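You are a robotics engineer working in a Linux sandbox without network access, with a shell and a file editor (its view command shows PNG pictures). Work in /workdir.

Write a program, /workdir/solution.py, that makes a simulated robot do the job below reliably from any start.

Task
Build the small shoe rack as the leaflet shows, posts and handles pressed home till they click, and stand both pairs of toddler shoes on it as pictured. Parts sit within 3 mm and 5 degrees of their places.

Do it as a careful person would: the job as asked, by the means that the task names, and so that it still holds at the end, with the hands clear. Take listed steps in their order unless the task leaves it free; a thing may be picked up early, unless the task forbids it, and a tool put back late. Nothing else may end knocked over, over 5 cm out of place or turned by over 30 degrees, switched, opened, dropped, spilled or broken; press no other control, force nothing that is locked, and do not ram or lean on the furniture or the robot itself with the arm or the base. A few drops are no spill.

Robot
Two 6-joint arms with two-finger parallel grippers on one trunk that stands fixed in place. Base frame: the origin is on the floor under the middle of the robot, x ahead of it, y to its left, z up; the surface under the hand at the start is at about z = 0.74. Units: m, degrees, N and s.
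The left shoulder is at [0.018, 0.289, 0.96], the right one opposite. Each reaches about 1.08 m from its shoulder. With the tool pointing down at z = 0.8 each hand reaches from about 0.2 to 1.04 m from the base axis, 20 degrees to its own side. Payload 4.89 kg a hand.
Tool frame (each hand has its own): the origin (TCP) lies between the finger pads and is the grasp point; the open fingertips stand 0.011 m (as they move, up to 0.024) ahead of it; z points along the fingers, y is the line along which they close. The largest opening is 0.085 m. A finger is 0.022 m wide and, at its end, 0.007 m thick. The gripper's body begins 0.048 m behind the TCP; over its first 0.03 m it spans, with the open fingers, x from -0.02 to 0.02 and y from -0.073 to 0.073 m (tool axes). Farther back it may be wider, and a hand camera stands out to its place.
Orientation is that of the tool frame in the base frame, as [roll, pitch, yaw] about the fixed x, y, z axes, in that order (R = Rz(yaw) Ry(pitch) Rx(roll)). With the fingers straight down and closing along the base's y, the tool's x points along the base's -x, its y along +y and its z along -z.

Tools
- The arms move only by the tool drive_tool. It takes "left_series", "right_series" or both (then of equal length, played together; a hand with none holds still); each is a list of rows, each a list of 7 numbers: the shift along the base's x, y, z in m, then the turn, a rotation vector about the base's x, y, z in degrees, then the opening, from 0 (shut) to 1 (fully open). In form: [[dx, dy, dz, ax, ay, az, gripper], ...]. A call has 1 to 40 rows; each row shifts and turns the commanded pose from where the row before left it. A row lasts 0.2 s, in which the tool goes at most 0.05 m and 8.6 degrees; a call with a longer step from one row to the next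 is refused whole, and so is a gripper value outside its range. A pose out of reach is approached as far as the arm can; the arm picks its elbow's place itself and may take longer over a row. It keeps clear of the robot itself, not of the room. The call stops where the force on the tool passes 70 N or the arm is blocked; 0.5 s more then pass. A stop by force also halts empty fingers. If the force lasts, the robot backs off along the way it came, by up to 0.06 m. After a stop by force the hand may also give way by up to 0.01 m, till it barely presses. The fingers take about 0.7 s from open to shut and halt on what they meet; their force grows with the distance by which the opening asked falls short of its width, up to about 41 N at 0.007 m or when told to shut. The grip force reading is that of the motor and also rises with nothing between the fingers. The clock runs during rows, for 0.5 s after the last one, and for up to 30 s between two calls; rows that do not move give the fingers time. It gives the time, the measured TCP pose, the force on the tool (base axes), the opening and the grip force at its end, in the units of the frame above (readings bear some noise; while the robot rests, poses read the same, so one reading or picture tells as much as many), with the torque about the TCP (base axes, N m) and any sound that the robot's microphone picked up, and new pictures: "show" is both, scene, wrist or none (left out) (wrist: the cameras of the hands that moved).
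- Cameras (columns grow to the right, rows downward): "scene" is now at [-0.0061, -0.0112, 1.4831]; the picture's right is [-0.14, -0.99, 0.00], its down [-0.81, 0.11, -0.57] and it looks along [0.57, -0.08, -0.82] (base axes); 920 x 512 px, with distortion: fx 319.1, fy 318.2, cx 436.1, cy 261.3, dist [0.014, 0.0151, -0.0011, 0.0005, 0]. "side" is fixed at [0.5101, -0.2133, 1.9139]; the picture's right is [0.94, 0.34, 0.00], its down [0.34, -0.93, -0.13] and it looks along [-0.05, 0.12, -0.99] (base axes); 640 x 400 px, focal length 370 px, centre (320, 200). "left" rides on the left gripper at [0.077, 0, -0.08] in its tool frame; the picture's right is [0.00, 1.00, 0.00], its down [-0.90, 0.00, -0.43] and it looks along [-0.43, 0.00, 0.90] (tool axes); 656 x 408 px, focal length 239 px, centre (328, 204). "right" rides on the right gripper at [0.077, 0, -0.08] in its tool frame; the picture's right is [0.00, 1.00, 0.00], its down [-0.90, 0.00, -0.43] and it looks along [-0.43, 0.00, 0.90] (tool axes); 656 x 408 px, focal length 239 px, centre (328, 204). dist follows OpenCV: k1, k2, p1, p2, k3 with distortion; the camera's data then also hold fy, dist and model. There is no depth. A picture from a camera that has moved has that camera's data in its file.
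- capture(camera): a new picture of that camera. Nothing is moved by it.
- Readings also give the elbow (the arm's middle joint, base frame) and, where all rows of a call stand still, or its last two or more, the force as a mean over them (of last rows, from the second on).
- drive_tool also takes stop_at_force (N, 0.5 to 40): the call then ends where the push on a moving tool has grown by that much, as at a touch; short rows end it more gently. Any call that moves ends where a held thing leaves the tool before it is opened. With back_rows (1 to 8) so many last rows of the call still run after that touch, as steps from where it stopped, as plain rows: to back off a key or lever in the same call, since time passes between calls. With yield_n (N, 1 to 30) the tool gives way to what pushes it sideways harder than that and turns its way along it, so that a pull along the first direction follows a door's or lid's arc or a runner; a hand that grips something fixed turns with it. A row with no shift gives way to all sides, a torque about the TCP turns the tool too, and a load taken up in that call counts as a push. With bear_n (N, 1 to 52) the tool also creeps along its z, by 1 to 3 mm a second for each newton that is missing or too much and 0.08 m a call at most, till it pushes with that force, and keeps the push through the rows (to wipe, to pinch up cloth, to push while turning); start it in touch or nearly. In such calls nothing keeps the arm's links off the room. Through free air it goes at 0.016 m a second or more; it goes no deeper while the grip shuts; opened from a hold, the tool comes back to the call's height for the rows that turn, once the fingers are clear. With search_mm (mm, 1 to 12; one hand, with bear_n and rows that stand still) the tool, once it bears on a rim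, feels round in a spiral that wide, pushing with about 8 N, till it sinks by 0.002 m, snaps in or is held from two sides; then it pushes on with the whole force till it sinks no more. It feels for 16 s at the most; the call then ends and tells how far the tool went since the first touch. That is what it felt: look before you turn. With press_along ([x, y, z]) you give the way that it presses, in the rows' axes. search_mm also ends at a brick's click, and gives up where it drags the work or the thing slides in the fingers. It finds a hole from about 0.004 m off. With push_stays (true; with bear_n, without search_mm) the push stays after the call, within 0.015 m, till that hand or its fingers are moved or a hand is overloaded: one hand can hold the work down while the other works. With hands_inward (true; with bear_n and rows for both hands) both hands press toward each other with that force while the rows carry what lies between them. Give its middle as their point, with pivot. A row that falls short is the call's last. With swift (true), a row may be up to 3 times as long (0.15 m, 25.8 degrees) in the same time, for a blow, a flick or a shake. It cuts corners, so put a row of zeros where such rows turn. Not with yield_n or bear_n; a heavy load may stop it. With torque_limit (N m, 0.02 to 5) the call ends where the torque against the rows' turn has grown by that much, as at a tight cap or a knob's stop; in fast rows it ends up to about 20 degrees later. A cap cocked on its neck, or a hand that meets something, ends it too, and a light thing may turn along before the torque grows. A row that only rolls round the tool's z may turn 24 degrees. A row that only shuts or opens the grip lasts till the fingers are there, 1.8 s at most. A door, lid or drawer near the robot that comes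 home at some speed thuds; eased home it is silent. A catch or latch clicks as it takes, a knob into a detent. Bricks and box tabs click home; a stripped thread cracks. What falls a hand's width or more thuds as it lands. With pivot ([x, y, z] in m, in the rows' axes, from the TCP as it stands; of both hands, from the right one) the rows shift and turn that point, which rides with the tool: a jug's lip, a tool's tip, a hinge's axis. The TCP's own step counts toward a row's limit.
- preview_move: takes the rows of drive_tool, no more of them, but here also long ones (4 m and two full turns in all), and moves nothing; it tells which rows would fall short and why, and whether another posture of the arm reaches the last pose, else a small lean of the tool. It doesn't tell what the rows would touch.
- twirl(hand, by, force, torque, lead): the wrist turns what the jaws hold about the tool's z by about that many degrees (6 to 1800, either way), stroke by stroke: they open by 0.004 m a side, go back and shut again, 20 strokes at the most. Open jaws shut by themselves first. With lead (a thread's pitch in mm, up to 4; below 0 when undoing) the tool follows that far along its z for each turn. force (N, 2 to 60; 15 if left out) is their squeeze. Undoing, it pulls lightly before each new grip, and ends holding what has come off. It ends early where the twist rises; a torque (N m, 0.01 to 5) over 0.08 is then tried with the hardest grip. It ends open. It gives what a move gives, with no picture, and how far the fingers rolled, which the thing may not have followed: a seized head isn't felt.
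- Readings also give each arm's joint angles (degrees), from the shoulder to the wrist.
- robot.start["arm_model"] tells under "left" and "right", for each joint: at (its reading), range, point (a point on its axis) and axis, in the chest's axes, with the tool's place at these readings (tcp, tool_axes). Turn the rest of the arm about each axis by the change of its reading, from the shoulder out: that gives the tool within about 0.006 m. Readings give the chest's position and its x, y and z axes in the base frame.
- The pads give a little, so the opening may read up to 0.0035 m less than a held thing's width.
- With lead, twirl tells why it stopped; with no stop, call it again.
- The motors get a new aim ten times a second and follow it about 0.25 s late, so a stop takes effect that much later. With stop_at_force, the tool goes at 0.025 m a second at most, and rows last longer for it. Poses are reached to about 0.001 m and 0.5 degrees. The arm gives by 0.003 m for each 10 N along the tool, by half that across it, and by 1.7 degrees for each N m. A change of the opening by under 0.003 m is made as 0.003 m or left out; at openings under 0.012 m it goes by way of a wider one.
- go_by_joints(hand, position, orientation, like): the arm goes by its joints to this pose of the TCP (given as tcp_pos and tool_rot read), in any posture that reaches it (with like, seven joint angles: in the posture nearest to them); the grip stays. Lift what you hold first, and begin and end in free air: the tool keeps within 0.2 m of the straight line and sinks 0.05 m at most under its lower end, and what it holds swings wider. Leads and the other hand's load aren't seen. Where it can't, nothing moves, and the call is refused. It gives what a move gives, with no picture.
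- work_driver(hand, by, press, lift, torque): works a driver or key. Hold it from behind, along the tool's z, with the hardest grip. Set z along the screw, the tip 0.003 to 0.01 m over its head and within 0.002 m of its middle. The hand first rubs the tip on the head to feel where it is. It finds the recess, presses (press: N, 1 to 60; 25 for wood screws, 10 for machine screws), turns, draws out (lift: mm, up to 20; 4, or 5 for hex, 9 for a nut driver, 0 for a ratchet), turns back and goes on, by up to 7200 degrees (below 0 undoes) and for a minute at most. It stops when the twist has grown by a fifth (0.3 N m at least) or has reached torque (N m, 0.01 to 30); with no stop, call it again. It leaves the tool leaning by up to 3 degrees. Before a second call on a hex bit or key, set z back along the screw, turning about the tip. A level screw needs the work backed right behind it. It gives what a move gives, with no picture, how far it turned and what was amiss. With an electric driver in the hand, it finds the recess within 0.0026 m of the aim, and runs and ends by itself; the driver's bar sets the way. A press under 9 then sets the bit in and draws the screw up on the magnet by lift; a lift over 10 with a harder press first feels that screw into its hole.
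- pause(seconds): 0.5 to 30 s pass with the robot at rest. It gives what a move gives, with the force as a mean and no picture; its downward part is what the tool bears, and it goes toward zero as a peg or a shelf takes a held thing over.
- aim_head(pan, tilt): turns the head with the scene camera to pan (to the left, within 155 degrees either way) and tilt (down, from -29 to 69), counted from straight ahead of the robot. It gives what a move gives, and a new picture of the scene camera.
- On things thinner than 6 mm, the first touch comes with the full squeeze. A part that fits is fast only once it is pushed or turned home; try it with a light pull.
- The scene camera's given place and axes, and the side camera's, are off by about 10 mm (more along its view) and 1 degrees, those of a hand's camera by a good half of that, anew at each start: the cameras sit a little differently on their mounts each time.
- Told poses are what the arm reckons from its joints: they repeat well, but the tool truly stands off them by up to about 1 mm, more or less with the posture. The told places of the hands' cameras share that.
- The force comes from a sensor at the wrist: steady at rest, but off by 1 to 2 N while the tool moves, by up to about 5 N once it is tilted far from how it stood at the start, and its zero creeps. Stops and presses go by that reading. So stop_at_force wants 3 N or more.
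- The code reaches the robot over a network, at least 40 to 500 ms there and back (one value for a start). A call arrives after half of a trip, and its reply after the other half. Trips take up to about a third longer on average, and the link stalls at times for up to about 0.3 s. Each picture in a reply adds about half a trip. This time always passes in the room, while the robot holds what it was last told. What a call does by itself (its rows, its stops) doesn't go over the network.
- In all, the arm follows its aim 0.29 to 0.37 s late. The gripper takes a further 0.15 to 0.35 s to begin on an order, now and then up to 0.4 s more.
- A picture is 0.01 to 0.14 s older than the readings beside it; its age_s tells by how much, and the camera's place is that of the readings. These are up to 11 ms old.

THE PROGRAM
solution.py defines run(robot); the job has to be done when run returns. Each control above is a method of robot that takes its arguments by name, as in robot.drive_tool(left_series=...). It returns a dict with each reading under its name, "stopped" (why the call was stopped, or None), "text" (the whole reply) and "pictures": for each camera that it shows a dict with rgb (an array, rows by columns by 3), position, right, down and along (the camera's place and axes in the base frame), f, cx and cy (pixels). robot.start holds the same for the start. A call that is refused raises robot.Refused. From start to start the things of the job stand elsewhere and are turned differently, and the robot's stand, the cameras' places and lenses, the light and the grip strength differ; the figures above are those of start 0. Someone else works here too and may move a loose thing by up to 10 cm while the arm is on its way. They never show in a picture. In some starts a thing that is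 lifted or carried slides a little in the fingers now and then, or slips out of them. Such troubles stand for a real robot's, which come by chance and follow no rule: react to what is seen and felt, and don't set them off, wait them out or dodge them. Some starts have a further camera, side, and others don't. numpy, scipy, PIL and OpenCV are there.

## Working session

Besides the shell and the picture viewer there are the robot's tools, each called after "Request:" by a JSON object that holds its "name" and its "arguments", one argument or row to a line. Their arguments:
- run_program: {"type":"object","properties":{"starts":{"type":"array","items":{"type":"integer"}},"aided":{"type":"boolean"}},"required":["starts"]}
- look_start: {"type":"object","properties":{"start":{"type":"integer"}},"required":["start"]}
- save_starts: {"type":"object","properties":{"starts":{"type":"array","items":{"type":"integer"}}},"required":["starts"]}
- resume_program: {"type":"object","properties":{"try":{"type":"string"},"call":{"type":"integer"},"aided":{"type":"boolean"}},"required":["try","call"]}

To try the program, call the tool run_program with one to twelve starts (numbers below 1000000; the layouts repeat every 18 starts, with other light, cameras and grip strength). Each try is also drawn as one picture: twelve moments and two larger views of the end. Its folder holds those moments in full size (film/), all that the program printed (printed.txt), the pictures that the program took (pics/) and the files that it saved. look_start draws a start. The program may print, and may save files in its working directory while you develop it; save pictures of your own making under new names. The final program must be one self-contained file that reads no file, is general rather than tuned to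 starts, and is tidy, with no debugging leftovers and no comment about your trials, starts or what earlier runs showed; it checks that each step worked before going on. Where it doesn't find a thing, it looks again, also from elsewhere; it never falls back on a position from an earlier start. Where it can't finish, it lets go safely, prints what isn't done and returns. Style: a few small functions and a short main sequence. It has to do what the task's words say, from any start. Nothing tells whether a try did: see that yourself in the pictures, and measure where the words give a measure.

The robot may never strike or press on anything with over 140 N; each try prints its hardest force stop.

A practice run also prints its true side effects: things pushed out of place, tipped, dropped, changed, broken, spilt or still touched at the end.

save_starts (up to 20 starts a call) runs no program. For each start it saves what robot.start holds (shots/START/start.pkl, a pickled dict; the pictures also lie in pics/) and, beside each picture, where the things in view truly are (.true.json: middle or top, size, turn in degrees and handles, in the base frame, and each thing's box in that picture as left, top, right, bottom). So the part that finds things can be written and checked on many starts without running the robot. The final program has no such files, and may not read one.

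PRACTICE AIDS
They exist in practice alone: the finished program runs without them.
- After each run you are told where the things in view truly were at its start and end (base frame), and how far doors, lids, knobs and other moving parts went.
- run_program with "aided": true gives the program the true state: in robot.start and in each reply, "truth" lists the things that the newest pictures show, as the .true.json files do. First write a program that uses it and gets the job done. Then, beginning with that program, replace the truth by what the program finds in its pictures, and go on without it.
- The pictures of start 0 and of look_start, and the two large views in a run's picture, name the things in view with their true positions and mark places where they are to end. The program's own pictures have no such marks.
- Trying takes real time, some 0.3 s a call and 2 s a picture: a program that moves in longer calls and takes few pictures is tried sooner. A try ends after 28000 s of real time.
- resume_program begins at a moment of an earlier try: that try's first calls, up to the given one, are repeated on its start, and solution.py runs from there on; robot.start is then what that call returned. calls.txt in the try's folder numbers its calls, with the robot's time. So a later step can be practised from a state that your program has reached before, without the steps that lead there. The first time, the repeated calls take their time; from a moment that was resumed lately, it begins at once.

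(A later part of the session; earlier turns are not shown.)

```bash
cd /workdir; cat src/a_shapes.py src/c_arm.py
```

```text
"""Builds the small shoe rack as its leaflet shows and stands both pairs of shoes on it.

Poses are 4 x 4 matrices in the base frame (m, degrees); shapes are given in mm. A part's own
frame has x along its length, y along the line on which the fingers close, and z up.
"""
from collections import Counter
from contextlib import suppress
from dataclasses import dataclass, replace
from functools import cache, partial
from itertools import cycle, permutations, product

import cv2
import numpy as np
from numpy.linalg import inv, norm
from scipy.spatial import ConvexHull, KDTree
from scipy.spatial.transform import Rotation


# ---------------------------------------------------------------- frames

def frame(x=0, y=0, z=0, rx=0, ry=0, rz=0):
    T = np.eye(4)
    if rx or ry or rz:
        T[:3, :3] = Rotation.from_euler('xyz', [rx, ry, rz], degrees=True).as_matrix()
    T[:3, 3] = x, y, z
    return T


def mm(x=0, y=0, z=0, **turns):
    return frame(x / 1000, y / 1000, z / 1000, **turns)


def twist(shift, turn):
    T = frame(*shift)
    T[:3, :3] = Rotation.from_rotvec(turn, degrees=True).as_matrix()
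    return T


def turn_of(T):
    return Rotation.from_matrix(T[:3, :3]).as_rotvec(degrees=True)


def apply(T, points):
    return np.asarray(points) @ T[:3, :3].T + T[:3, 3]


def angle(a, b):
    return np.degrees(np.arctan2(norm(np.cross(a, b)), np.dot(a, b)))


def heading(T):
    return np.degrees(np.arctan2(T[1, 0], T[0, 0]))


def wrap(degrees):
    return (degrees + 180) % 360 - 180


def up(T, height):
    return frame(z=height) @ T


def back(T, distance):
    return T @ frame(z=-distance)


UP = np.array([0, 0, 1.0])
DOWN = frame(ry=180)


# ---------------------------------------------------------------- shapes

def dotted(a, b, spacing):
    return np.linspace(a, b, int(norm(a - b) / spacing) + 2)


class Piece:
    """A convex piece of one colour. A piece without a colour only hides what is behind it."""

    def __init__(self, colour, corners):
        self.colour, self.corners = colour, np.array(corners) / 1000
        hull = ConvexHull(self.corners)
        self.planes = np.unique(hull.equations.round(6), axis=0)
        skin = np.vstack([dotted(a, point, 0.003) for a, b, c in self.corners[hull.simplices]
                          for point in dotted(b, c, max(0.008, norm(b - c) / 8))])
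        self.skin = skin[np.unique((skin / 0.004).round(), axis=0, return_index=True)[1]]

    def moved(self, T):
        return Piece(self.colour, 1000 * apply(T, self.corners))

    def gap(self, points):
        """How far the nearest of the points stays outside; below 0 if one is inside."""
        return (points @ self.planes[:, :3].T + self.planes[:, 3]).max(1).min(initial=1)


class Shape:
    """Convex pieces. Coloured points within the telling ones are the marks by which it is found.
    `lit` says how far round its underside the outline can be seen, from 0 to 1."""

    def __init__(self, pieces, telling=None, soft=False, lit=0.15):
        self.pieces, self.soft, self.lit = pieces, soft, lit
        self.skin = np.vstack([piece.skin for piece in pieces])
        self.bounds = np.array(list(product(*zip(self.skin.min(0) - 0.001, self.skin.max(0) + 0.001))))
        self.middle = self.bounds.mean(0)
        marks = [(p.colour, point) for p in telling or pieces if p.colour
                 for point in p.skin + np.clip((p.corners.mean(0) - p.skin) / 2, -0.003, 0.003)]
        self.marks = marks[::len(marks) // 70 + 1]


class Thing:
    """A shape at a pose; the pose is None while the thing is lost."""

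    def __init__(self, shape, pose=None, kind=None):
        self.shape, self.pose, self.kind = shape, pose, kind
        self.socket = None   # its pose on the rack, while it is stuck there the wrong way up

    def skin(self):
        return apply(self.pose, self.shape.skin)

    def middle(self):
        return apply(self.pose, self.shape.middle)


def box(colour, xs, ys, zs):
    return Piece(colour, list(product(xs, ys, zs)))


def tube(colour, a, b, radius, chamfer=0):
    _, u, v = np.linalg.svd([np.subtract(b, a)])[2]
    turns = np.linspace(0, 2 * np.pi, 24, endpoint=False)[:, None]
    rim = 1.005 * (np.cos(turns) * u + np.sin(turns) * v)
    inward = np.subtract(b, a) * chamfer / norm(np.subtract(b, a))
    return Piece(colour, np.vstack([a + rim * (radius - chamfer), a + inward + rim * radius,
                                    b + rim * (radius - chamfer), b - inward + rim * radius]))


def tier_pieces():
    sockets = [tube('blue', (x, y, 0), (x, y, 34), 13.5) for x in (-60, 60) for y in (-165, 165)]
    beams = [box('blue', (-46.4, 46.4), (y - 12.8, y + 12.8), (9.3, 26.8)) for y in (-165, 165)]
    rods = [tube('white', (x, -156, 18.5), (x, 156, 18.5), 5.5) for x in range(-60, 61, 30)]
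    return sockets + beams + rods


def rail_pieces():
    """Two sockets and a rib under a beam; on it six teeth, two pegs and, toward +y, the wall."""
    sockets = [tube('blue', (x, 0, 0), (x, 0, 20), 13) for x in (-60, 60)]
    pegs = [tube('blue', (x, 0, 38), (x, 0, 45.5), 3) for x in (-45, 45)]
    teeth = [box('blue', np.clip((x - 8.3, x + 8.3), -73.5, 73.5), (-13, 7), (25, 37.5))
             for x in range(-75, 76, 30)]
    return sockets + pegs + teeth + [box('blue', (-46, 46), (-1.5, 1.5), (8, 21)),
                                     box('blue', (-73.5, 73.5), (-13, 13), (20.4, 25.3)),
                                     box('blue', (-73.5, 73.5), (6.7, 13), (25, 38.3))]


def handle_pieces():
    half = [(-61.7, 0, 8), (-61.7, 0, 27), (-59.7, 0, 34.5), (-54.2, 0, 40), (-46.7, 0, 42)]
    bow = half + [(-x, y, z) for x, y, z in half[::-1]]
    return [box('blue', (-73.5, 73.5), (-12.3, 12.3), (0, 8))] + [
        tube('white', a, b, 6) for a, b in zip(bow, bow[1:])]


# Cuts through a left shoe from heel to toe: x; the sole's bottom, top, left and right;
# the upper's left and right at half height; its top's x, z, left and right.
SHOE_CUTS = [(-67.1, 4.8, 16.8, 4.4, -4.2, 5.5, -6.2, -61.3, 52.2, 4.6, -3.9),
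             (-61.6, 3.7, 16.1, 13.8, -13.0, 13.7, -12.7, -58.7, 48.8, 12.5, -11.5),
             (-50.4, 2.0, 14.9, 19.0, -18.4, 18.1, -16.9, -47.4, 40.7, 17.3, -16.2),
             (-23.8, 3.3, 16.5, 20.8, -17.4, 19.0, -18.2, -24.1, 39.6, 17.4, -16.8),
             (-5.4, 3.9, 15.2, 23.2, -17.3, 20.4, -15.7, -1.4, 50.1, 12.8, -10.8),
             (12.6, 2.8, 13.1, 27.1, -22.5, 22.7, -18.7, 14.7, 45.5, 10.4, -9.0),
             (29.2, 2.6, 14.5, 28.9, -27.6, 22.8, -21.6, 30.3, 36.0, 9.5, -10.7),
             (43.7, 3.8, 14.5, 25.6, -27.2, 19.9, -21.8, 48.6, 32.1, 9.3, -8.0),
             (56.6, 5.8, 17.1, 18.0, -22.0, 12.8, -15.8, 60.8, 29.7, 3.0, -4.7),
             (66.7, 7.2, 19.0, 5.9, -8.1, 2.0, -8.9, 57.7, 24.6, 1.0, -6.0)]
SHOE_TONGUE = [(-22, 15, 66), (-24, 19, 38), (8, 18, 28), (30, 9, 32), (28, 8, 35), (0, 10, 53)]
SHOE_STRIPE = [(30, 7, 20), (30, 7, 37), (62, 7, 31), (67, 7, 21)]


def shoe_shape(colour, side):
    sole, upper, collar = [], [], []
    for x, z0, z1, left, right, mid_left, mid_right, top_x, z, top_left, top_right in SHOE_CUTS:
        x1 = x * 0.985
        sole.append([(x, y * side, h) for y in (left, right) for h in (z0, z1)])
        collar.append([(top_x, y * side, h) for y in (top_left, top_right) for h in (z, z + 5)])
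        upper.append([(x1, y * side, z1) for y in (left - 1, right + 1)] + collar[-1][::2] + [
            (0.7 * x1 + 0.3 * top_x, y * side, 0.45 * z1 + 0.55 * z) for y in (mid_left, mid_right)])
    pieces = [Piece(tint, a + b) for tint, cuts in (('white', sole), (colour, upper), (None, collar[:4]))
              for a, b in zip(cuts, cuts[1:])]
    pieces += [Piece(None, [(x, y * s, z) for x, y, z in trim for s in (-1, 1)])
               for trim in ([SHOE_TONGUE, SHOE_STRIPE] if colour == 'pink' else [SHOE_TONGUE])]
    return Shape(pieces, [box(colour, (12, 56), (-20, 20), (16, 26)), box(colour, (-62, 0), (-18, 18), (20, 24)),
                          box('white', (-18, 2), (-10, 10), (52, 58))], soft=True, lit=0.6)


@cache
def hand_shape(opening):
    """The gripper in its tool frame, open by so many mm: two pads, their links, body and camera."""
    gap, tip = opening / 2, 24 - 13 * (opening / 85) ** 2.5
    pad = [(x, gap + y, tip + z) for x in (-11, 11) for y, z in ((0, 0), (7, 0), (0, -38), (13, -38))]
    link = [(x, gap + y, tip + z) for x in (-13, 13) for y, z in ((4, -38), (15, -38), (32, -47))]
    link += [(x, y, -90) for x in (-20, 20) for y in (2, 68)]
    return Shape([Piece(None, np.multiply(corners, (1, s, 1))) for corners in (pad, link) for s in (-1, 1)] + [
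        box(None, (-20, 20), (-30, 30), (-75, -55)), box(None, (-43, 43), (-43, 43), (-100, -78)),
        tube(None, (0, 0, -250), (0, 0, -95), 60), box(None, (60, 105), (-25, 25), (-140, -85))])


# ---------------------------------------------------------------- the parts and their places

@dataclass(eq=False)
class Kind:
    name: str
    shape: Shape
    rests: list            # the ways in which it stands or lies
    twins: list            # the turns that leave it as it was
    grips: list            # tool poses in its frame, each with its width there
    spare: float           # how much wider than that the fingers open
    leans: tuple = ()      # tilts from which it falls upright
    clicks: bool = False   # it is pressed home
    shoe: str = ''         # the colour of its pair


def grips(width, x, y, z, shifts=(0,), pitches=(0,), rolls=(0,), short=0):
    return [(mm(x + shift, y, z, rx=roll) @ frame(ry=pitch) @ mm(z=short, rz=turn) @ DOWN, width / 1000)
            for shift, pitch, roll, turn in product(shifts, pitches, rolls, (0, 180))]


def turns(rx=(0,), ry=(0,), rz=(0,)):
    return [frame(rz=c) @ frame(rx=a, ry=b) for a, b, c in product(rx, ry, rz)]


def shoe_kind(colour, side):
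    return Kind(f'{"left" if side > 0 else "right"} {colour} shoe', shoe_shape(colour, side),
                turns(rx=(0, 102, -102)), turns(),
                grips(38, -18, 2 * side, 41, pitches=(0, 12, -12, 25, -25))
                + grips(38, 25, 0, 20, rolls=(90, -90), short=12), 0.022, (25, 30, 36), shoe=colour)


TIER = Shape(tier_pieces())
RING = Shape([tube(None, (0, 0, 0), (0, 0, 12), 14.5)])
STANDS = Shape([box(None, (x - 8, x + 8), (-21, 21), (0, 9)) for x in (-105, 105)])
LEAFLET = Shape([box('white', (115, 200), (-350, 350), (-10, 200))])
HELD_POST = Shape([tube('white', (-64, 0, 0), (62.5, 0, 0), 8, 1.3)], lit=1)   # its bright end looks longer
POST = Kind('post', Shape([tube('white', (-62.5, 0, 0), (62.5, 0, 0), 8, 1.3)]),
            turns(ry=(-90, 0)), turns(rx=range(0, 360, 30)),
            grips(16, 55.5, 0, 0, pitches=(90,))[:1] + grips(16, 45, 0, 0, pitches=(45, 30, 60))
            + grips(16, -42, 0, 0, pitches=(-30, -40), short=19)
            + grips(16, 0, 0, 0, (0, 25, -25, 50, -50), short=16), 0.02, clicks=True)
RAIL = Kind('end rail', Shape(rail_pieces()), turns(rx=(0, 90, -90)), turns(),
            grips(26, 0, 0, 36, (0, 30, -30), (0, 20, -20))
            + grips(30, 0, 0, 23, (15, -15), rolls=(90, -90), short=16), 0.018, (16, 20, 24))
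ROD = Kind('rod', Shape([tube('white', (-171, 0, 0), (171, 0, 0), 5.5, 0.8)]),
           turns(), turns(rx=(0, 9, -9, 18, -18, 30, -30), rz=(0, 180)),
           grips(11, 0, 0, 14, (0, 35, -35, 70, -70, 105, -105, 135, -135)), 0.017)
HANDLE = Kind('handle', Shape(handle_pieces()), turns(rx=(0, 102.2)), turns(rz=(0, 180)),
              grips(12, 0, 0, 47, (0, 25, -25), (0, 20, -20))
              + grips(12, 0, 0, 42, (0, 25, -25), rolls=(95, 82)), 0.015, (20, 25, 30, 36), clicks=True)
SHOES = [shoe_kind(colour, side) for colour in ('pink', 'teal') for side in (1, -1)]

# The leaflet's steps: each part's pose in the frame of the rack, whose long side runs along y.
PLACES = ([(POST, mm(x, y, 74.5, ry=-90)) for y in (165, -165) for x in (60, -60)]
          + [(RAIL, mm(0, -165, 117, rz=180)), (RAIL, mm(0, 165, 117))]
          + [(ROD, mm(x, 0, 148, rz=90)) for x in (60, 30, 0, -30, -60)]
          + [(HANDLE, mm(0, y, 155.3)) for y in (-165, 165)]
          + [(shoe, mm(1.2, y, 153.5)) for shoe, y in zip(SHOES, (107.7, 41.5, -41.5, -107.7))])


# ---------------------------------------------------------------- arms

class Mishap(Exception):
    """A step went wrong; it is worth another try."""


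class Failure(Exception):
    """The job can't go on."""


class Arm:
    def __init__(self, robot, name):
        self.robot, self.name, self.side = robot, name, 1 if name == 'left' else -1
        self.shoulder = np.add(robot.start['arm_model'][name]['point'][0], robot.start['chest position'])
        self.camera, self.opening, self.wall, self.heard, self.knocks = Camera(), 0.085, np.inf, '', 0
        self.read(robot.start)

    def read(self, reply):
        self.pose = frame(*reply[self.name + '_tcp_pos'], *reply[self.name + '_tool_rot'])
        self.width = max(reply[self.name + '_width'], 0)
        self.heard += ''.join(line for line in reply['text'].splitlines() if line.startswith('heard'))

    def wrist(self, T):
        """The arm's heading and its three wrist joints, which stand out sideways from the hand."""
        joint = apply(T, (0, 0, -0.242))
        x, y, _ = joint - self.shoulder
        bearing = np.arctan2(y, x) + self.side * np.arcsin(min(0.134 / np.hypot(x, y), 1))
        across = np.array([-np.sin(bearing), np.cos(bearing), 0])
        link = np.cross(across, T[:3, 2])
        bend = joint + 0.1 * link / (norm(link) + 1e-9)
        return np.degrees(bearing), np.array([joint, bend, bend + 0.134 * self.side * across])

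    def stretch(self, T):
        return norm(self.wrist(T)[1][2] - self.shoulder)

    def elbow_meets_wall(self, T):
        """The elbow swings out behind the shoulder when the wrist comes near that."""
        way, upper, fore = self.wrist(T)[1][2] - self.shoulder, 0.425, 0.392
        fold = np.arccos(np.clip((upper ** 2 + way @ way - fore ** 2) / (2 * upper * norm(way)), -1, 1))
        swing = -upper * np.cos(np.arctan2(way[2], norm(way[:2])) + fold)
        return swing > 0 and self.shoulder[1] - swing * way[1] / norm(way[:2]) > self.wall - 0.115

    def off_trunk(self, joints):
        """How far the wrist stays from the deck that the arms stand on, and from the head's mast."""
        ahead, _, above = (joints - self.shoulder).T
        return min(np.hypot(np.maximum(ahead - 0.1, 0), np.maximum(above + 0.163, 0)).min() - 0.085, ahead.min())

    def coordinates(self, T):
        """Position, lean and yaw of a tool pose; the yaw is counted so that the wrist can follow."""
        axis = np.cross(-UP, T[:3, 2])
        lean = axis / (norm(axis) + 1e-12) * angle(-UP, T[:3, 2])
        yaw, bearing = turn_of(twist(0 * UP, -lean) @ T @ DOWN)[2], self.wrist(T)[0]
        return np.r_[T[:3, 3], lean, bearing + wrap(yaw - bearing)]

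    def strain(self, T):
        """How awkward a tool pose is for the arm; infinite if it can't be taken."""
        lean = angle(-UP, T[:3, 2])
        if lean > 76 or not 0.2 < (stretch := self.stretch(T)) < 0.775:
            return np.inf
        yaw, (bearing, joints) = self.coordinates(T)[6], self.wrist(T)
        folded = angle(joints[2] - joints[1], T[:3, 2]) < 46   # so that the fingers would meet the wrist
        if folded or abs(yaw - bearing) + lean > 168 or self.elbow_meets_wall(T):
            return np.inf
        return lean / 20 + abs(yaw) / 180 + 20 * max(stretch - 0.73, 0)

    def within_reach(self, T):
        while self.stretch(T) > 0.785:
            way = (self.shoulder - T[:3, 3]) * (1, 1, 0)
            T = frame(*0.005 * way / norm(way)) @ T
        return T

    def off_wall(self, T):
        while self.elbow_meets_wall(T):
            T = mm(x=4, z=-2) @ T
        return T

    def between(self, start, goal, pace):
        """The poses on the way from one pose to another, both included; it bends where the elbow needs it."""
        a, b = self.coordinates(start), self.coordinates(goal)
        count = max(norm((b - a)[:3]) / 0.048, (norm((b - a)[3:6]) + abs(b - a)[6]) / 8.4) / pace
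        return [self.off_wall(twist(c[:3], c[3:6]) @ frame(rz=c[6]) @ DOWN) for c in np.linspace(a, b, int(count) + 2)]

    def drive(self, rows, **options):
        rows = np.c_[rows, np.full(len(rows), self.opening / 0.085)].tolist()
        for i in range(0, len(rows), 40):
            reply = self.robot.drive_tool(**{self.name + '_series': rows[i:i + 40]}, **options)
            self.read(reply)
            if not reply['stopped']:
                continue
            if 'left the tool' in reply['stopped']:
                raise Mishap('it slipped out')
            if options:
                return
            self.knocks += 1
            raise (Mishap if self.knocks < 4 else Failure)(f'the {self.name} arm ran into something')

    def move(self, *goals, pace=1, **options):
        """Goes through the poses and comes to rest at each."""
        rows, last = [], self.pose
        for start, goal in zip([self.pose, *goals], goals):
            for T in self.between(start, goal, pace)[1:]:
                row, last = np.r_[(T - last)[:3, 3], turn_of(T @ inv(last))], T
                count = int(norm(row[:3]) / 0.049) + 1
                rows += [row / count] * count
            rows.append(STILL)
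        self.drive(rows + [STILL], **options)

    def feel(self, *goals, force=4):
        """Goes slowly toward the poses, the first of which is near, and stops at a touch."""
        if norm((goals[0] - self.pose)[:3, 3]) > 0.03 or norm(turn_of(goals[0] @ inv(self.pose))) > 20:
            raise Mishap(f'the {self.name} arm fell short')
        self.move(*goals, pace=0.1, stop_at_force=force)

    def grip(self, opening):
        self.opening = opening
        self.drive([STILL])

    def holds(self):
        return self.opening == 0 and self.width > 0.005

    def look(self):
        picture = self.robot.capture(camera=self.name)['pictures'][self.name]
        return View(picture, self.camera, Thing(hand_shape(round(1000 * self.width)), self.pose))


STILL = [0] * 6
```

```bash
cd /workdir; cat src/e_steps.py
```

```text
# ---------------------------------------------------------------- handling one part

SEATED = 0.006   # a part that stops higher than this above its goal has met a rim


def approach(bench, part, move):
    """Looks at the part from above and brings the hand near it; gives the picture."""
    arm, planned = use(bench, move.arm), part.pose
    arm.opening = 0.085
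    far = look_at(bench, part, arm.coordinates(part.pose @ move.take)[6])
    if not confirm(bench, [far], part) or misfit(part.pose, planned, part.shape) > 0.02:
        raise Mishap(f'the {part.kind.name} is no longer where it was')
    arm.opening = move.opening
    travel(bench, back(part.pose @ move.take, APPROACH))
    return far


def push(bench, part, move):
    arm, shift = move.arm, frame(*(move.rest - part.pose)[:3, 3])
    approach(bench, part, move)
    T = part.pose @ move.take
    arm.feel(back(T, APPROACH - 0.01), T)
    arm.feel(T, shift @ part.pose @ move.grip, force=10)
    part.pose = arm.pose @ inv(move.grip)
    arm.move(part.pose @ move.take, withdrawn(part.pose @ move.take), pace=0.4)


def pick_up(bench, part, move):
    """Looks at the part once more from close by, and takes it."""
    arm, far = move.arm, approach(bench, part, move)
    near = arm.look()
    if not (confirm(bench, [near], part) and confirm(bench, [far, near], part)):
        raise Mishap(f'the {part.kind.name} has moved')
    T = part.pose @ move.take
    arm.feel(back(T, APPROACH - 0.01), T)
    short = apply(inv(arm.pose), T[:3, 3])[2]
    if short > 0.007:
        raise Mishap(f'the fingers met something on their way round the {part.kind.name}')
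    if short > 0.0008:
        arm.move(back(arm.pose, 0.001))
    arm.grip(0)
    part.socket = None
    if abs(arm.width - move.width) > 0.003 + 0.12 * move.width:
        raise Mishap(f'the {part.kind.name} is not between the fingers')
    part.pose = T @ inv(move.grip)


def see_in_hand(bench, view, part):
    """Corrects the pose of the part in the hand, where it may have slid, tipped or sit off its middle."""
    tool, others, poses = view.hand.pose, bench.others(part), [part.pose]
    if part.kind is POST:
        poses += [tool @ frame(ry=tip) @ inv(tool) @ part.pose for tip in (3, -3, 7, -7, 12, -12)]
    if part.kind in (RAIL, HANDLE):
        poses += [part.pose @ mm(x=shift) for shift in (15, -15, 30, -30)]
    play = (4, 2, 3, 3, 3, 3) if part.kind.shoe else (0.01 if part.kind is ROD else 4, 1, 2, 0.1, 1, 0.2)
    best, about = (0.45, part.pose), frame(*(tool - part.pose)[:3, 3]) @ part.pose
    for pose in poses:
        trial = Thing(HELD_POST if part.kind is POST else part.shape, pose)
        refine([view], trial, others, play, (10, 6, 4, 2.5), about)
        score = support([view], trial, others) - 0.08 * (pose is not poses[0])
        best = max(best, (score, trial.pose), key=lambda b: b[0])
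    part.pose = best[1]
    if support([view], part, others) < 0.15:
        raise Mishap(f'the {part.kind.name} has swung round in the fingers')


def lower(arm, part, goal, force):
    """Lowers the part till it touches, and tells how far above its goal it stays."""
    T = goal @ inv(part.pose) @ arm.pose
    above = up(T, min(arm.pose[2, 3] - T[2, 3], HOVER - 0.005))
    carry(arm, part, lambda: arm.feel(above, up(T, -0.006), force=force))
    return arm.pose[2, 3] - T[2, 3]


def seat(arm, part, goal):
    """Lowers the part into its place, feeling for the way in; tells whether it went home."""
    kind, arm.heard = part.kind, ''
    gap = lower(arm, part, goal, 4)
    if kind.shoe:
        return gap < 0.01
    if kind is ROD:
        return gap < 0.002 or lower(arm, part, goal, 10) < 0.0035
    for force in (15, 20):
        if gap > (SEATED if kind.clicks else 0.002):
            gap = lower(arm, part, goal, force)
    if gap > SEATED:
        height = arm.pose[2, 3]
        carry(arm, part, lambda: arm.drive([STILL] * 3, bear_n=12, search_mm=4, press_along=[0, 0, -1]))
        gap -= height - arm.pose[2, 3]
    entered = -2 * SEATED < gap < SEATED
    if entered and kind.clicks and 'snap' not in arm.heard:
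        carry(arm, part, lambda: arm.drive([[0, 0, -0.0035, 0, 0, 0]] * 4 + [STILL]))
    return entered or 'snap' in arm.heard


def let_go(bench):
    arm = bench.arm
    arm.grip(release(bench, arm.pose, arm.width))
    away = allowed(bench, withdrawn(arm.pose))
    rise = [up(away, 0.05)] if angle(-UP, away[:3, 2]) > 45 else []
    arm.move(away, *rise, pace=0.4)


def hover(arm, part, goal):
    """The tool's pose at which the part hangs just above its goal."""
    return up(goal @ inv(part.pose) @ arm.pose, HOVER)


def set_down(bench, part, goal):
    travel(bench, hover(bench.arm, part, goal), part)
    if lower(bench.arm, part, up(goal, -0.004), 3) > 0.008:
        lower(bench.arm, part, up(goal, -0.004), 7)
    let_go(bench)


def set_back(bench, part, origin):
    """Takes a part back to where it lay: high over all things and slowly down, as it may hang askew."""
    arm = bench.arm
    low = hover(arm, part, origin)
    travel(bench, up(low, 0.1), part, [up(arm.pose, 0.1)])
    carry(arm, part, lambda: arm.move(low, pace=0.1, stop_at_force=7))
    if arm.pose[2, 3] < low[2, 3] + 0.01:
        set_down(bench, part, origin)


def put_in(bench, part, goal):
    """Carries the part to its place, looks at it and the rack once more, and seats it."""
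    arm, place = bench.arm, inv(bench.rack.pose) @ goal
    to_corner = bench.rack.pose[:3, :3] @ (-0.11 - place[0, 3], 0.2 * place[1, 3], 0)
    via = [frame(*to_corner) @ hover(arm, part, goal)] if part.kind is POST else []
    for shift in (0, 1.2, -1.2):
        travel(bench, hover(arm, part, bench.rack.pose @ place), part, via)
        view, via = arm.look(), []
        see_in_hand(bench, view, part)
        if not confirm(bench, [view], bench.rack):
            raise Mishap('the rack is no longer where it was')
        if seat(arm, part, bench.rack.pose @ place @ mm(x=shift)):
            part.pose = bench.rack.pose @ place
            return let_go(bench)
        carry(arm, part, lambda: arm.move(up(arm.pose, 0.02), pace=0.3))
    raise Mishap(f"the {part.kind.name} won't go in")


def press_home(bench, part):
    """Presses on top of a part with the shut fingertips, and listens for the click."""
    arm, skin = bench.arm, part.skin()
    T = frame(*part.middle()[:2], skin[:, 2].max() + 0.024) @ DOWN
    arm.opening, arm.heard = 0, ''
    travel(bench, up(T, 0.02))
    arm.feel(up(T, 0.015), up(T, -0.006))
    arm.drive([STILL] * 10, bear_n=38)
    arm.move(up(arm.pose, APPROACH), pace=0.4)
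    return 'snap' in arm.heard


def in_place(bench, part, place, limit):
    """Whether a part is seen within `limit` and 4 degrees of its place."""
    off = [inv(bench.rack.pose @ place @ twin) @ part.pose for twin in part.kind.twins]
    if part.kind in (POST, ROD):
        ends = part.shape.bounds[[0, -1]] * (1, 0, 0)
        return any(norm(apply(T, ends) - ends, axis=1).max() < limit for T in off)
    return any(norm(T[:2, 3]) < limit and abs(T[2, 3]) < 0.005 and norm(turn_of(T)) < 4 for T in off)


def inspect(bench, part):
    """Looks at a part from above; tells whether it and the rack are about where they should be."""
    bench.arm.opening = 0.085
    view = look_at(bench, part)
    return confirm(bench, [view], bench.rack) and confirm(bench, [view], part, flat=part.shape.soft)


def transfer(bench, part, move):
    """Carries a part to its place or to a stop on its way; if that fails, sets it back."""
    pick_up(bench, part, move)
    origin = part.pose
    try:
        if move.rest is None:
            put_in(bench, part, move.goal)
        else:
            set_down(bench, part, move.goal)
            part.pose = move.rest
    except Mishap:
        if move.arm.holds():
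            set_back(bench, part, origin)
        raise


def bring(bench, part, move, place):
    """Makes one move with a part; tells whether the part now sits at its place."""
    (transfer if move.width else push)(bench, part, move)
    if part.kind.clicks and move.rest is None and 'snap' in move.arm.heard:
        return True
    if not inspect(bench, part):
        raise Mishap(f'the {part.kind.name} is not where it was let go')
    if not in_place(bench, part, place, 0.0023 if part.kind.shoe else 0.004):
        return False
    if not part.kind.clicks or press_home(bench, part):
        return True
    if part.kind is POST:   # it clicks one way up only, though its ends look alike
        part.socket = place @ frame(rz=180)
        part.pose = bench.rack.pose @ part.socket
    return False


# ---------------------------------------------------------------- the job

def check_shoes(bench):
    """Looks at each shoe on the rack once more, and opens its step again if it is out of place."""
    for step, shoe in list(bench.shoes.items()):
        use(bench, min(bench.arms, key=lambda arm: arm.stretch(shoe.pose @ DOWN)))
        if not (inspect(bench, shoe) and in_place(bench, shoe, PLACES[step][1], 0.003)):
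            bench.parts.append(bench.shoes.pop(step))
            bench.todo = sorted([*bench.todo, step])


def work_through(bench):
    """Does the open steps in their order. After a mishap it looks at all things anew."""
    tries, part, move, upset = Counter(), None, None, False
    while bench.todo:
        tries[bench.todo[0]] += 1
        if tries[bench.todo[0]] > 12:
            raise Failure(f'the {PLACES[bench.todo[0]][0].name} could not be put in its place')
        try:
            if upset:
                let_go(bench)
                check_shoes(bench)
                survey(bench, look_around(bench), suspect=part)
            (kind, place), part, move, upset = PLACES[bench.todo[0]], None, None, False
            part, move = choose(bench, kind, bench.rack.pose @ place)
            if bring(bench, part, move, place):
                bench.tick_off(part, bench.todo[0])
        except Mishap as mishap:
            print(f'{PLACES[bench.todo[0]][0].name}: {mishap}; looking again')
            bench.failed.append(move and (move.arm, move.number))
            upset = True


def run(robot):
    bench = Bench(robot)
    try:
        get_to_know(bench)
        work_through(bench)
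        check_shoes(bench)
        work_through(bench)
    except (Failure, Mishap, robot.Refused) as reason:
        print(f'Stopped: {reason}. Not done:', ', '.join(PLACES[step][0].name for step in bench.todo) or 'the last check')
        with suppress(Failure, Mishap):
            let_go(bench)
    with suppress(Failure, Mishap):
        park(bench)
```

```bash
cd /workdir; cat src/d_bench.py
```

```text
# ---------------------------------------------------------------- what is on the table

@dataclass
class Move:
    """One way of carrying or pushing a part: the tool's poses are given in the part's frame."""
    cost: float
    arm: Arm
    number: int               # which of the part's grips it uses
    take: np.ndarray
    opening: float
    width: float              # 0 for a push
    grip: np.ndarray
    goal: np.ndarray = None   # the part's pose when it is let go
    rest: np.ndarray = None   # where it comes to rest, if this is only a stop on its way


class Bench:
    """The arms, and all that is known of the things before them."""

    def __init__(self, robot):
        self.arms = [Arm(robot, 'left'), Arm(robot, 'right')]
        self.arm = self.arms[1]
        self.rack = Thing(TIER)
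        self.parts = [Thing(kind.shape, kind=kind) for kind, _ in PLACES]
        self.todo = list(range(len(PLACES)))   # the steps that are still open
        self.shoes = {}                     # those that stand on the rack, by their steps
        self.holders = []                   # the rings and stands that parts came in
        self.failed = []                    # the grips that went wrong in the present step
        self.brush = 0                      # how far things may be brushed aside, where nothing else helps
        self.origin = np.array([0.5, 0, 0.75])   # the tier's first place; till it is seen, a near one
        self.area, self.wall, self.shifts = None, np.inf, cycle((0, 0.03, -0.03))

    def others(self, *but):
        things = [self.rack, *self.parts, *self.shoes.values(), *self.holders]
        return [thing for thing in things if thing.pose is not None and thing not in but]

    def obstacles(self, *but):
        return np.vstack([thing.skin() for thing in self.others(*but)])

    def tick_off(self, part, step):
        self.parts.remove(part)
        self.todo.remove(step)
        self.failed = []
        if part.kind.shoe:
            self.shoes[step] = part
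        else:
            self.rack.shape = Shape(self.rack.shape.pieces + [p.moved(PLACES[step][1]) for p in part.shape.pieces])

    def berth(self, side):
        """Where the hand on this side waits while the other one works."""
        return frame(0.3, min(0.42, self.wall - 0.25) if side > 0 else -0.55, 1.25) @ DOWN


def room(bench, arm, T, pieces, obstacles):
    """The least gap between pieces that ride on the tool, or the wrist, and the things around."""
    near = apply(inv(T), obstacles)
    near = near[(abs(near[:, 1]) < 0.1) & (abs(near[:, 0]) < 0.26) & (near[:, 2] < 0.14)]
    corners, joints = apply(T, np.vstack([piece.corners for piece in pieces])), arm.wrist(T)[1]
    return min(*(piece.gap(near) for piece in pieces), bench.wall - corners[:, 1].max(),
               corners[:, 2].min() - bench.origin[2] + 0.004, joints[:, 2].min() - bench.origin[2] - 0.07,
               bench.wall - joints[:, 1].max() - 0.07, arm.off_trunk(joints),
               min(norm(obstacles[::5] - joint, axis=1).min() for joint in joints) - 0.06)


def allowed(bench, T):
    """A tool pose drawn in to the arm's reach, and lowered till the wrist clears the wall shelf."""
    T = bench.arm.within_reach(T)
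    joints = bench.arm.wrist(T)[1] - bench.origin
    return up(T, min(0.564 - max(joints @ (0.5, 0, 1)), 0))


def load(arm, part, in_hand):
    """The pieces that ride on the tool: the hand, and a box round the part that it holds."""
    return hand_shape(round(1000 * arm.width)).pieces + (
        [Piece(None, 1000 * apply(in_hand, part.shape.bounds))] if part else [])


def use(bench, arm):
    if arm is not bench.arm:
        park(bench)
        bench.arm = arm
    return arm


def park(bench):
    arm = bench.arm
    arm.opening = 0.085
    top = allowed(bench, up(arm.pose, 1.1 - arm.pose[2, 3]))
    arm.move(top if top[2, 3] > arm.pose[2, 3] else arm.pose, bench.berth(arm.side))


def travel(bench, goal, part=None, via=()):
    """Rises just enough to pass over all things, goes across and comes down to the goal."""
    arm, path, obstacles = bench.arm, [], bench.obstacles(part)
    pieces = load(arm, part, part and inv(arm.pose) @ part.pose)
    pieces += hand_shape(round(1000 * arm.opening)).pieces[:4]
    stops = [arm.pose, *via, goal]
    for a, b in zip(stops, stops[1:]):
        for z in max(a[2, 3], b[2, 3]) + np.arange(0, 0.3, 0.012):
            leg = [allowed(bench, up(T, z - T[2, 3])) for T in (a, b)]
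            if all(room(bench, arm, T, pieces, obstacles) > 0.012 for T in arm.between(*leg, 0.4)) or z > 1.12:
                break
        path += leg
    path = [b for a, b in zip([arm.pose, *path], [*path, allowed(bench, goal)]) if not np.allclose(a, b, atol=1e-4)]
    carry(arm, part, lambda: arm.move(*path))


def carry(arm, part, motion):
    """Runs a motion of the arm, and keeps the pose of the part that it holds up to date."""
    in_hand = part and inv(arm.pose) @ part.pose
    try:
        motion()
    finally:
        if part:
            part.pose = arm.pose @ in_hand if arm.holds() else None
    if part and not arm.holds():
        raise Mishap(f'the {part.kind.name} slipped out')


def look_at(bench, thing, yaw=0):
    """A picture from above, with the whole thing in it."""
    skin, arm = thing.skin(), bench.arm
    length = np.ptp(apply(frame(rz=-yaw), skin)[:, 0])
    x, y, _ = thing.middle()
    T = frame(x, y, skin[:, 2].max() + max(0.11, 0.85 * length), rz=yaw) @ frame(x=-0.015) @ DOWN
    T[1, 3] -= max(arm.wrist(T)[1][:, 1].max() + 0.085 - bench.wall, 0)
    travel(bench, T)
    return arm.look()


# ---------------------------------------------------------------- finding things

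SEEN = 0.6


def confirm(bench, views, thing, flat=False):
    """Corrects a thing's pose from the pictures, and tells whether it is still about there."""
    if thing.socket is not None:
        confirm(bench, views, bench.rack)
        thing.pose = bench.rack.pose @ thing.socket
        return True
    trial = Thing(thing.shape, thing.pose, thing.kind)
    found = settle(views, trial, bench.others(thing), flat) > SEEN
    if found:
        thing.pose = trial.pose
    return found


def ways_to_rest(kind):
    """How a part may be found: as it is laid out, toppled, on things, on the top tier, or leaning."""
    laid_out = [(rest, 0.0075 * (kind is ROD)) for rest in kind.rests[:2 if kind is HANDLE else 1]]
    slopes = turns(ry=np.arange(0, 72, 1.1 / np.ptp(kind.shape.bounds))[1:])
    slopes += turns(rx=(30, -30)) if kind not in (POST, ROD) else []
    leaning = [(slope @ rest, 0) for slope, rest in product(slopes, kind.rests) if abs(rest[2, 0]) < 0.5]
    level = [product(kind.rests, levels) for levels in ([0], [0.012, 0.024, 0.036], [0.1535])]
    return [[lying(kind.shape, *way) for way in ways] for ways in (laid_out, *level, leaning)]


def nudged(thing):
    """Poses a little off that of a thing: a rod's along its length, others' turned about the middle."""
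    if thing.kind is ROD:
        return [thing.pose @ mm(x=shift) for shift in (-24, -9, 9, 24)]
    middle = frame(*thing.shape.middle)
    return [thing.pose @ middle @ twist(0 * UP, sign * turn) @ inv(middle)
            for sign, turn in product((1, -1), np.diag([14, 8, 10]))]


def search(bench, views, lost, stages, least):
    """Finds one of some lost parts that look alike; the earlier stages' rests are preferred."""
    kind, others, best = lost[0].kind, bench.others(), (0, 0, None)
    clues = {view: view.clues(others + [Thing(LEAFLET, frame(*bench.origin))]) for view in views}

    def better(kind, pose, margin):
        trial = Thing(kind.shape, pose, kind)
        score, fill = settle(views, trial, others), filling(clues, trial)
        return (score + fill / 4, score, trial) if fill > 0.2 and score + fill / 4 > best[0] + margin else best

    for rests in stages:
        earlier, poses = best, guesses(clues, kind.shape, rests, bench.origin - (0.34, 0.6, 0), (114, 308))
        for alike, pose in product({part.kind: 0 for part in lost}, poses):
            best = better(alike, pose, 0.02 * (best is earlier))
    start = None
    while best[2] is not start and (best[1] < 0.85 or kind is ROD):
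        start = best[2]
        for pose in nudged(start):
            best = better(start.kind, pose, 0.005 if kind is ROD else 0.02)
    if best[1] > least:
        next(part for part in lost if part.kind is best[2].kind).pose = best[2].pose
    return best[1] > least


def search_all(bench, views):
    """Finds first the lost parts that are plain to see as they are laid out, then the others."""
    groups = [ROD], [RAIL], [HANDLE], SHOES[:2], SHOES[2:], [POST]
    for (stages, least), alike in product(((1, 0.8), (None, 0.65)), groups):
        while lost := [part for part in bench.parts if part.kind in alike and part.pose is None]:
            if not search(bench, views, lost, ways_to_rest(alike[0])[:stages], least):
                break
    for colour in ('pink', 'teal'):
        tell_apart(bench, views, [part for part in bench.parts if part.kind.shoe == colour])


def tell_apart(bench, views, pair):
    """Makes sure that the two shoes of a pair aren't taken for each other."""
    others, best = bench.others(*pair), 0
    for poses in permutations([shoe.pose for shoe in pair]):
        trials = [Thing(shoe.shape, pose, shoe.kind) for shoe, pose in zip(pair, poses)]
        score = sum(settle(views, trial, others) + support(views, trial, others, tolerance=1)
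                    for trial in trials if trial.pose is not None)
        if score > best:
            best, fitted = score, trials
    for shoe, trial in zip(pair, fitted if best else []):
        shoe.pose = trial.pose


def find_rack(bench, views, corner, size):
    best = SEEN
    for pose in guesses({view: view.clues([]) for view in views}, bench.rack.shape, turns(), corner, size):
        trial = Thing(bench.rack.shape, pose)
        if abs(heading(pose)) < 90 and (score := settle(views, trial, [])) > best:
            bench.rack.pose, best = trial.pose, score
    return best > SEEN


def find_wall(bench, view):
    """The wall begins where the table's wooden top ends on the left."""
    bench.origin = bench.rack.pose[:3, 3].copy()
    grid = frame(*bench.origin - (0.12, 0, 0.012)) @ np.diag([CELL, CELL, 1, 1])
    wooden = view.flatten(view.likeness['wood'], grid, (20, 230)).mean(1) > 0.3
    if wooden.any():
        bench.wall = bench.arms[0].wall = bench.origin[1] + CELL * np.flatnonzero(wooden).max()
    return wooden.any()


def look_around(bench):
    """Pictures of the whole table, from somewhat other places than the last time."""
    shift, views = next(bench.shifts), []
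    for arm in sorted(bench.arms, key=lambda arm: arm is not bench.arm):
        use(bench, arm).opening = 0.085
        for x, y, z in ((-0.16, 0.1, 0.3), (-0.03, 0.2, 0.34), (-0.13, 0.36, 0.3)):
            x, y, z = bench.origin + (x + shift, arm.side * (y - 2 * shift), z)
            travel(bench, frame(x, min(y, bench.wall - 0.24), z) @ DOWN)
            views.append(arm.look())
    return views


def survey(bench, views, suspect=None):
    """Checks all that was known and searches for all that is lost, looking again while any is."""
    if not confirm(bench, views, bench.rack):
        find_rack(bench, views, bench.origin - (0.2, 0.2, 0), (80, 100))
    doubtful = {part: part.pose for part in bench.parts
                if part.pose is not None
                and (part is suspect and part.socket is None or not confirm(bench, views, part))}
    for part in doubtful:
        part.pose = None
    search_all(bench, views)
    for _ in range(2):
        if any(part.pose is None for part in bench.parts):
            views += look_around(bench)
            search_all(bench, views)
    for part, last_seen in doubtful.items():
        part.pose = last_seen if part.pose is None else part.pose


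def find_tier(bench):
    """Takes an overview, from elsewhere if need be; finds the tier and the wall beside the table."""
    arm = use(bench, bench.arms[0])
    for x, y in ((0.48, 0.1), (0.42, 0.2), (0.5, 0)):
        arm.move(frame(x, y, 1.15) @ DOWN)
        view = arm.look()
        if find_rack(bench, [view], np.array([0.3, -0.4, 0.745]), (150, 200)) and find_wall(bench, view):
            return view
    raise Failure("the rack's bottom tier can't be seen")


def learn_cameras(bench):
    """Looks at the tier from all sides with both hands; gives the overviews if all pictures agree."""
    for arm in bench.arms:
        arm.camera = Camera()
    overviews, views = [find_tier(bench)], []
    for arm in bench.arms:
        use(bench, arm)
        for yaw, lean, distance in ((0, 0, 0.36), (-85, 28, 0.3), (0, 30, 0.3), (85, 28, 0.3)):
            aim = frame(*bench.origin, rz=yaw * arm.side) @ frame(ry=-lean - 11.5) @ frame(z=distance + 0.03, ry=11.5)
            travel(bench, aim @ DOWN @ frame(-0.077, 0, 0.08))
            views.append(arm.look())
    overviews += look_around(bench)
    calibrate(views + overviews, bench.rack)
    return overviews if min(support([view], bench.rack, []) for view in views + overviews) > SEEN else None


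def get_to_know(bench):
    """Finds the tier, learns on it how the cameras sit, and finds the parts and their holders."""
    overviews = learn_cameras(bench) or learn_cameras(bench)
    if not overviews:
        raise Failure("the cameras don't agree on where the tier is")
    find_wall(bench, overviews[0])
    survey(bench, overviews)
    low, high = np.percentile(bench.obstacles()[:, :2], (3, 99), axis=0)
    bench.area = low, high - (0, 0.08)
    for part, (kind, shape) in product(bench.parts, ((POST, RING), (ROD, STANDS))):
        if part.kind is kind and part.pose is not None:
            bench.holders.append(Thing(shape, frame(*part.middle()[:2], bench.origin[2], rz=heading(part.pose))))


# ---------------------------------------------------------------- choosing a grip

APPROACH, HOVER = 0.05, 0.035


def is_flat(T):
    return T[2, 2] > -0.5


def fingers_height(bench, T, opening):
    """How far the fingertips stay above the table."""
    pads = hand_shape(round(1000 * opening)).pieces[:2]
    return min(apply(T, pad.corners)[:, 2].min() for pad in pads) - bench.origin[2]


def release(bench, T, width):
    """The opening at which a part is let go. Flat fingers give it room to swing upright."""
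    return min(width + (np.clip(2 * fingers_height(bench, T, width), 0.006, 0.018) if is_flat(T) else 0.01), 0.085)


def withdrawn(T):
    """Where the hand draws back to: along the fingers or, so that flat ones drag nothing, level."""
    away = back(T, APPROACH)
    return up(away, T[2, 3] - away[2, 3]) if is_flat(T) else away


def awkwardness(bench, arm, T, opening, obstacles, least=-0.003):
    """The cost of having the hand at a pose and drawing it back from there; infinite if it can't."""
    cost = arm.strain(T)
    if cost == np.inf or apply(T, (0, 0, -0.2))[0] > bench.origin[0] + 0.13:
        return np.inf
    joints = np.vstack([T[:3, 3], arm.wrist(T)[1]])
    if norm(joints[:, :2] - bench.berth(-arm.side)[:2, 3], axis=1).min() < 0.2:
        return np.inf
    hand = hand_shape(round(1000 * opening)).pieces
    gap = min(room(bench, arm, pose, hand, obstacles) for pose in (T, withdrawn(T), up(T, 0.07)))
    crossing = max(0, *-arm.side * joints[:, 1] - 0.25)
    return cost + 20 * crossing + 300 * max(0.004 - gap, 0) if gap > least else np.inf


def ways_to_take(bench, part, pose):
    """For each arm and grip, the easiest way of taking the part as it lies at this pose."""
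    kind, obstacles, moves = part.kind, bench.obstacles(part), []
    leans = [mm(z=30, rx=a) @ mm(z=-30) for a in ((0, 10, -10, 20, -20) if kind.shoe else (0,))]
    least = -bench.brush - 0.003 * part.shape.soft
    for arm, (number, (grip, width)) in product(bench.arms, enumerate(kind.grips)):
        ways = []
        for twin, lean, narrow in product(kind.twins, leans, (0, 0.6)):
            T, opening = pose @ twin @ lean @ grip, width + kind.spare * (1 - narrow)
            if not is_flat(T) and ((sunk := -fingers_height(bench, T, width)) < 0 or abs(T[2, 1]) < 0.2):
                short = max(sunk, 0) / -T[2, 2]
                cost = awkwardness(bench, arm, back(T, short), opening, obstacles, least)
                cost += 15 * abs(grip[0, 3] - kind.grips[0][0][0, 3]) + 0.3 * (arm is not bench.arm)
                cost += narrow + 0.3 * bench.failed.count((arm, number)) ** 2
                take = back(twin @ lean @ grip, short)
                ways.append(Move(cost, arm, number, take, opening, width, back(grip, short)))
        moves += sorted(ways, key=lambda move: move.cost)[:1]
    return [move for move in moves if move.cost < np.inf]


def ways_to_put(bench, part, takes, goal, obstacles):
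    """The moves that bring a part to a goal, the easiest first."""
    moves = []
    for move, twin in product(takes, part.kind.twins):
        T = goal @ twin @ move.grip
        if T[2, 2] < 0:
            cost = awkwardness(bench, move.arm, T, release(bench, T, move.width), obstacles)
            moves.append(replace(move, cost=move.cost + cost, goal=goal @ twin))
    return sorted((move for move in moves if move.cost < np.inf), key=lambda move: move.cost)


def free_spots(bench, part, rest, obstacles, density):
    """For each heading, a few spots on the table with room all round the part, with their costs."""
    tree, (low, high), spots = KDTree(obstacles[:, :2]), bench.area, []
    for yaw in np.arange(0, 360, 45 / density):
        outline, found = apply(frame(rz=yaw) @ rest, part.shape.skin[::5])[:, :2], []
        for xy in product(*map(np.arange, low - outline.min(0), high - outline.max(0), (0.015, 0.025))):
            gap = min(tree.query(outline + xy, distance_upper_bound=0.04)[0].min(), 0.04)
            if gap > 0.012:
                found.append((2 * norm(xy - part.middle()[:2]) - 40 * gap, frame(*xy, bench.origin[2], rz=yaw)))
        for _ in range(5 * density ** 2):
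            spots += sorted(found, key=lambda spot: spot[0])[:1]
            found = [spot for spot in found if norm(spot[1] - spots[-1][1]) > 0.06 / density]
    return spots


def ways_aside(bench, part, pose, rest, leans=(), density=1):
    """Moves to free spots, where the part is let go in that rest, or leaning so that it falls into it."""
    obstacles, takes = bench.obstacles(part), ways_to_take(bench, part, pose)
    spots = free_spots(bench, part, rest, obstacles, density) if takes else []
    for rolls in [(0,)] + [(a, -a) for a in leans]:
        moves = []
        for (cost, spot), roll in product(spots, rolls):
            leaning, resting = (spot @ lying(part.shape, frame(rx=a) @ rest, 0) for a in (roll, 0))
            moves += [replace(move, cost=move.cost + cost, rest=resting)
                      for move in ways_to_put(bench, part, takes, leaning, obstacles)[:1]]
        yield from sorted(moves, key=lambda move: move.cost)


def direct_move(bench, part, pose, goal):
    moves = ways_to_put(bench, part, ways_to_take(bench, part, pose), goal, bench.obstacles(part))
    return moves[0] if moves else None


def detour(bench, part, pose, goal, density=1):
    """A move that sets the part upright where it can be taken for its goal."""
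    moves = ways_aside(bench, part, pose, frame(), part.kind.leans, density)
    return next((move for move in moves if direct_move(bench, part, move.rest, goal)), None)


def longer_detour(bench, part, pose, goal):
    """A move that only turns a toppled part, so that it can then be set upright."""
    rest = max(part.kind.rests, key=lambda rest: rest[2, :3] @ pose[2, :3])
    moves = {round(heading(move.rest)): move for move in list(ways_aside(bench, part, pose, rest))[::-1]}
    return next((move for move in moves.values() if detour(bench, part, move.rest, goal)), None)


def overhang(bench, thing):
    """How far a thing reaches out of the area in which the parts were laid out."""
    (low, high), outline = bench.area, thing.skin()[:, :2]
    return max(0, (low - outline).max(), (outline - high).max())


def ways_to_push(bench, part, pose, way):
    """Moves that push a part from its end with the shut fingertips, level and ever farther that way."""
    others = bench.others(*bench.parts if bench.brush else [part])
    obstacles, skin = bench.obstacles(part), apply(pose, part.shape.skin)
    line, pads = frame(*skin.mean(0)[:2], skin[:, 2].min() + 0.003, rz=way), Shape(hand_shape(0).pieces[:2])
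    moves = []
    for arm, roll, yaw in product(bench.arms, (0, 20, -20, 40, -40), (0, 90, 180, 270)):
        turn = frame(rx=roll) @ frame(z=0.024, rz=yaw) @ DOWN
        reach = apply(inv(line), skin)[:, 0].min() - apply(turn, pads.skin)[:, 0].max()
        take, grip = (inv(pose) @ line @ frame(x) @ lying(pads, turn, 0) for x in (reach - 0.006, reach))
        moves.append(Move(awkwardness(bench, arm, pose @ take, 0, obstacles, 0), arm, -1, take, 0, 0, grip))
    for distance in np.arange(0.015, 0.11, 0.015):
        moved = Thing(part.shape, line @ frame(distance) @ inv(line) @ pose)
        if any(harm(moved) > harm(part) + 0.002
               for harm in (lambda thing: clash(thing, others), lambda thing: overhang(bench, thing))):
            return
        for move in moves:
            move.cost = max(move.cost, awkwardness(bench, move.arm, moved.pose @ move.grip, 0, obstacles, 0))
        moves = sorted((move for move in moves if move.cost < np.inf), key=lambda move: move.cost)
        yield from (replace(move, rest=moved.pose) for move in moves[:1])


def push_free(bench, part, pose, goal):
    """The push that leaves a hemmed-in part where it is easiest to take."""
    def ease(move):
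        return move.cost + min((take.cost for take in ways_to_take(bench, part, move.rest)), default=np.inf)

    moves = [move for turn in (0, 180) for move in ways_to_push(bench, part, pose, heading(pose) + turn)]
    return next((move for move in sorted(moves, key=ease) if abs(pose[2, 0]) < 0.4
                 and any(plan(bench, part, move.rest, goal) for plan in (direct_move, detour))), None)


def choose(bench, kind, goal):
    """A part of this kind and its move: first one that lies on the rack, then by the simplest way."""
    parts = [part for part in bench.parts if part.kind is kind and part.pose is not None]
    parts.sort(key=lambda part: norm(part.middle() - goal[:3, 3]))
    in_the_way = [part for part in parts
                  if (abs(apply(inv(bench.rack.pose), part.skin())[:, :2]) < (0.07, 0.17)).all(1).any()]
    plans = direct_move, detour, partial(detour, density=2), longer_detour, push_free
    for some, bench.brush in product((in_the_way, [p for p in parts if p not in in_the_way]), (0, 0.003)):
        for plan, part in product(plans, some):
            if move := plan(bench, part, part.pose, goal):
                return part, move
    raise Mishap(f'no {kind.name} is ' + ('within grasp' if parts else 'to be seen'))
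```

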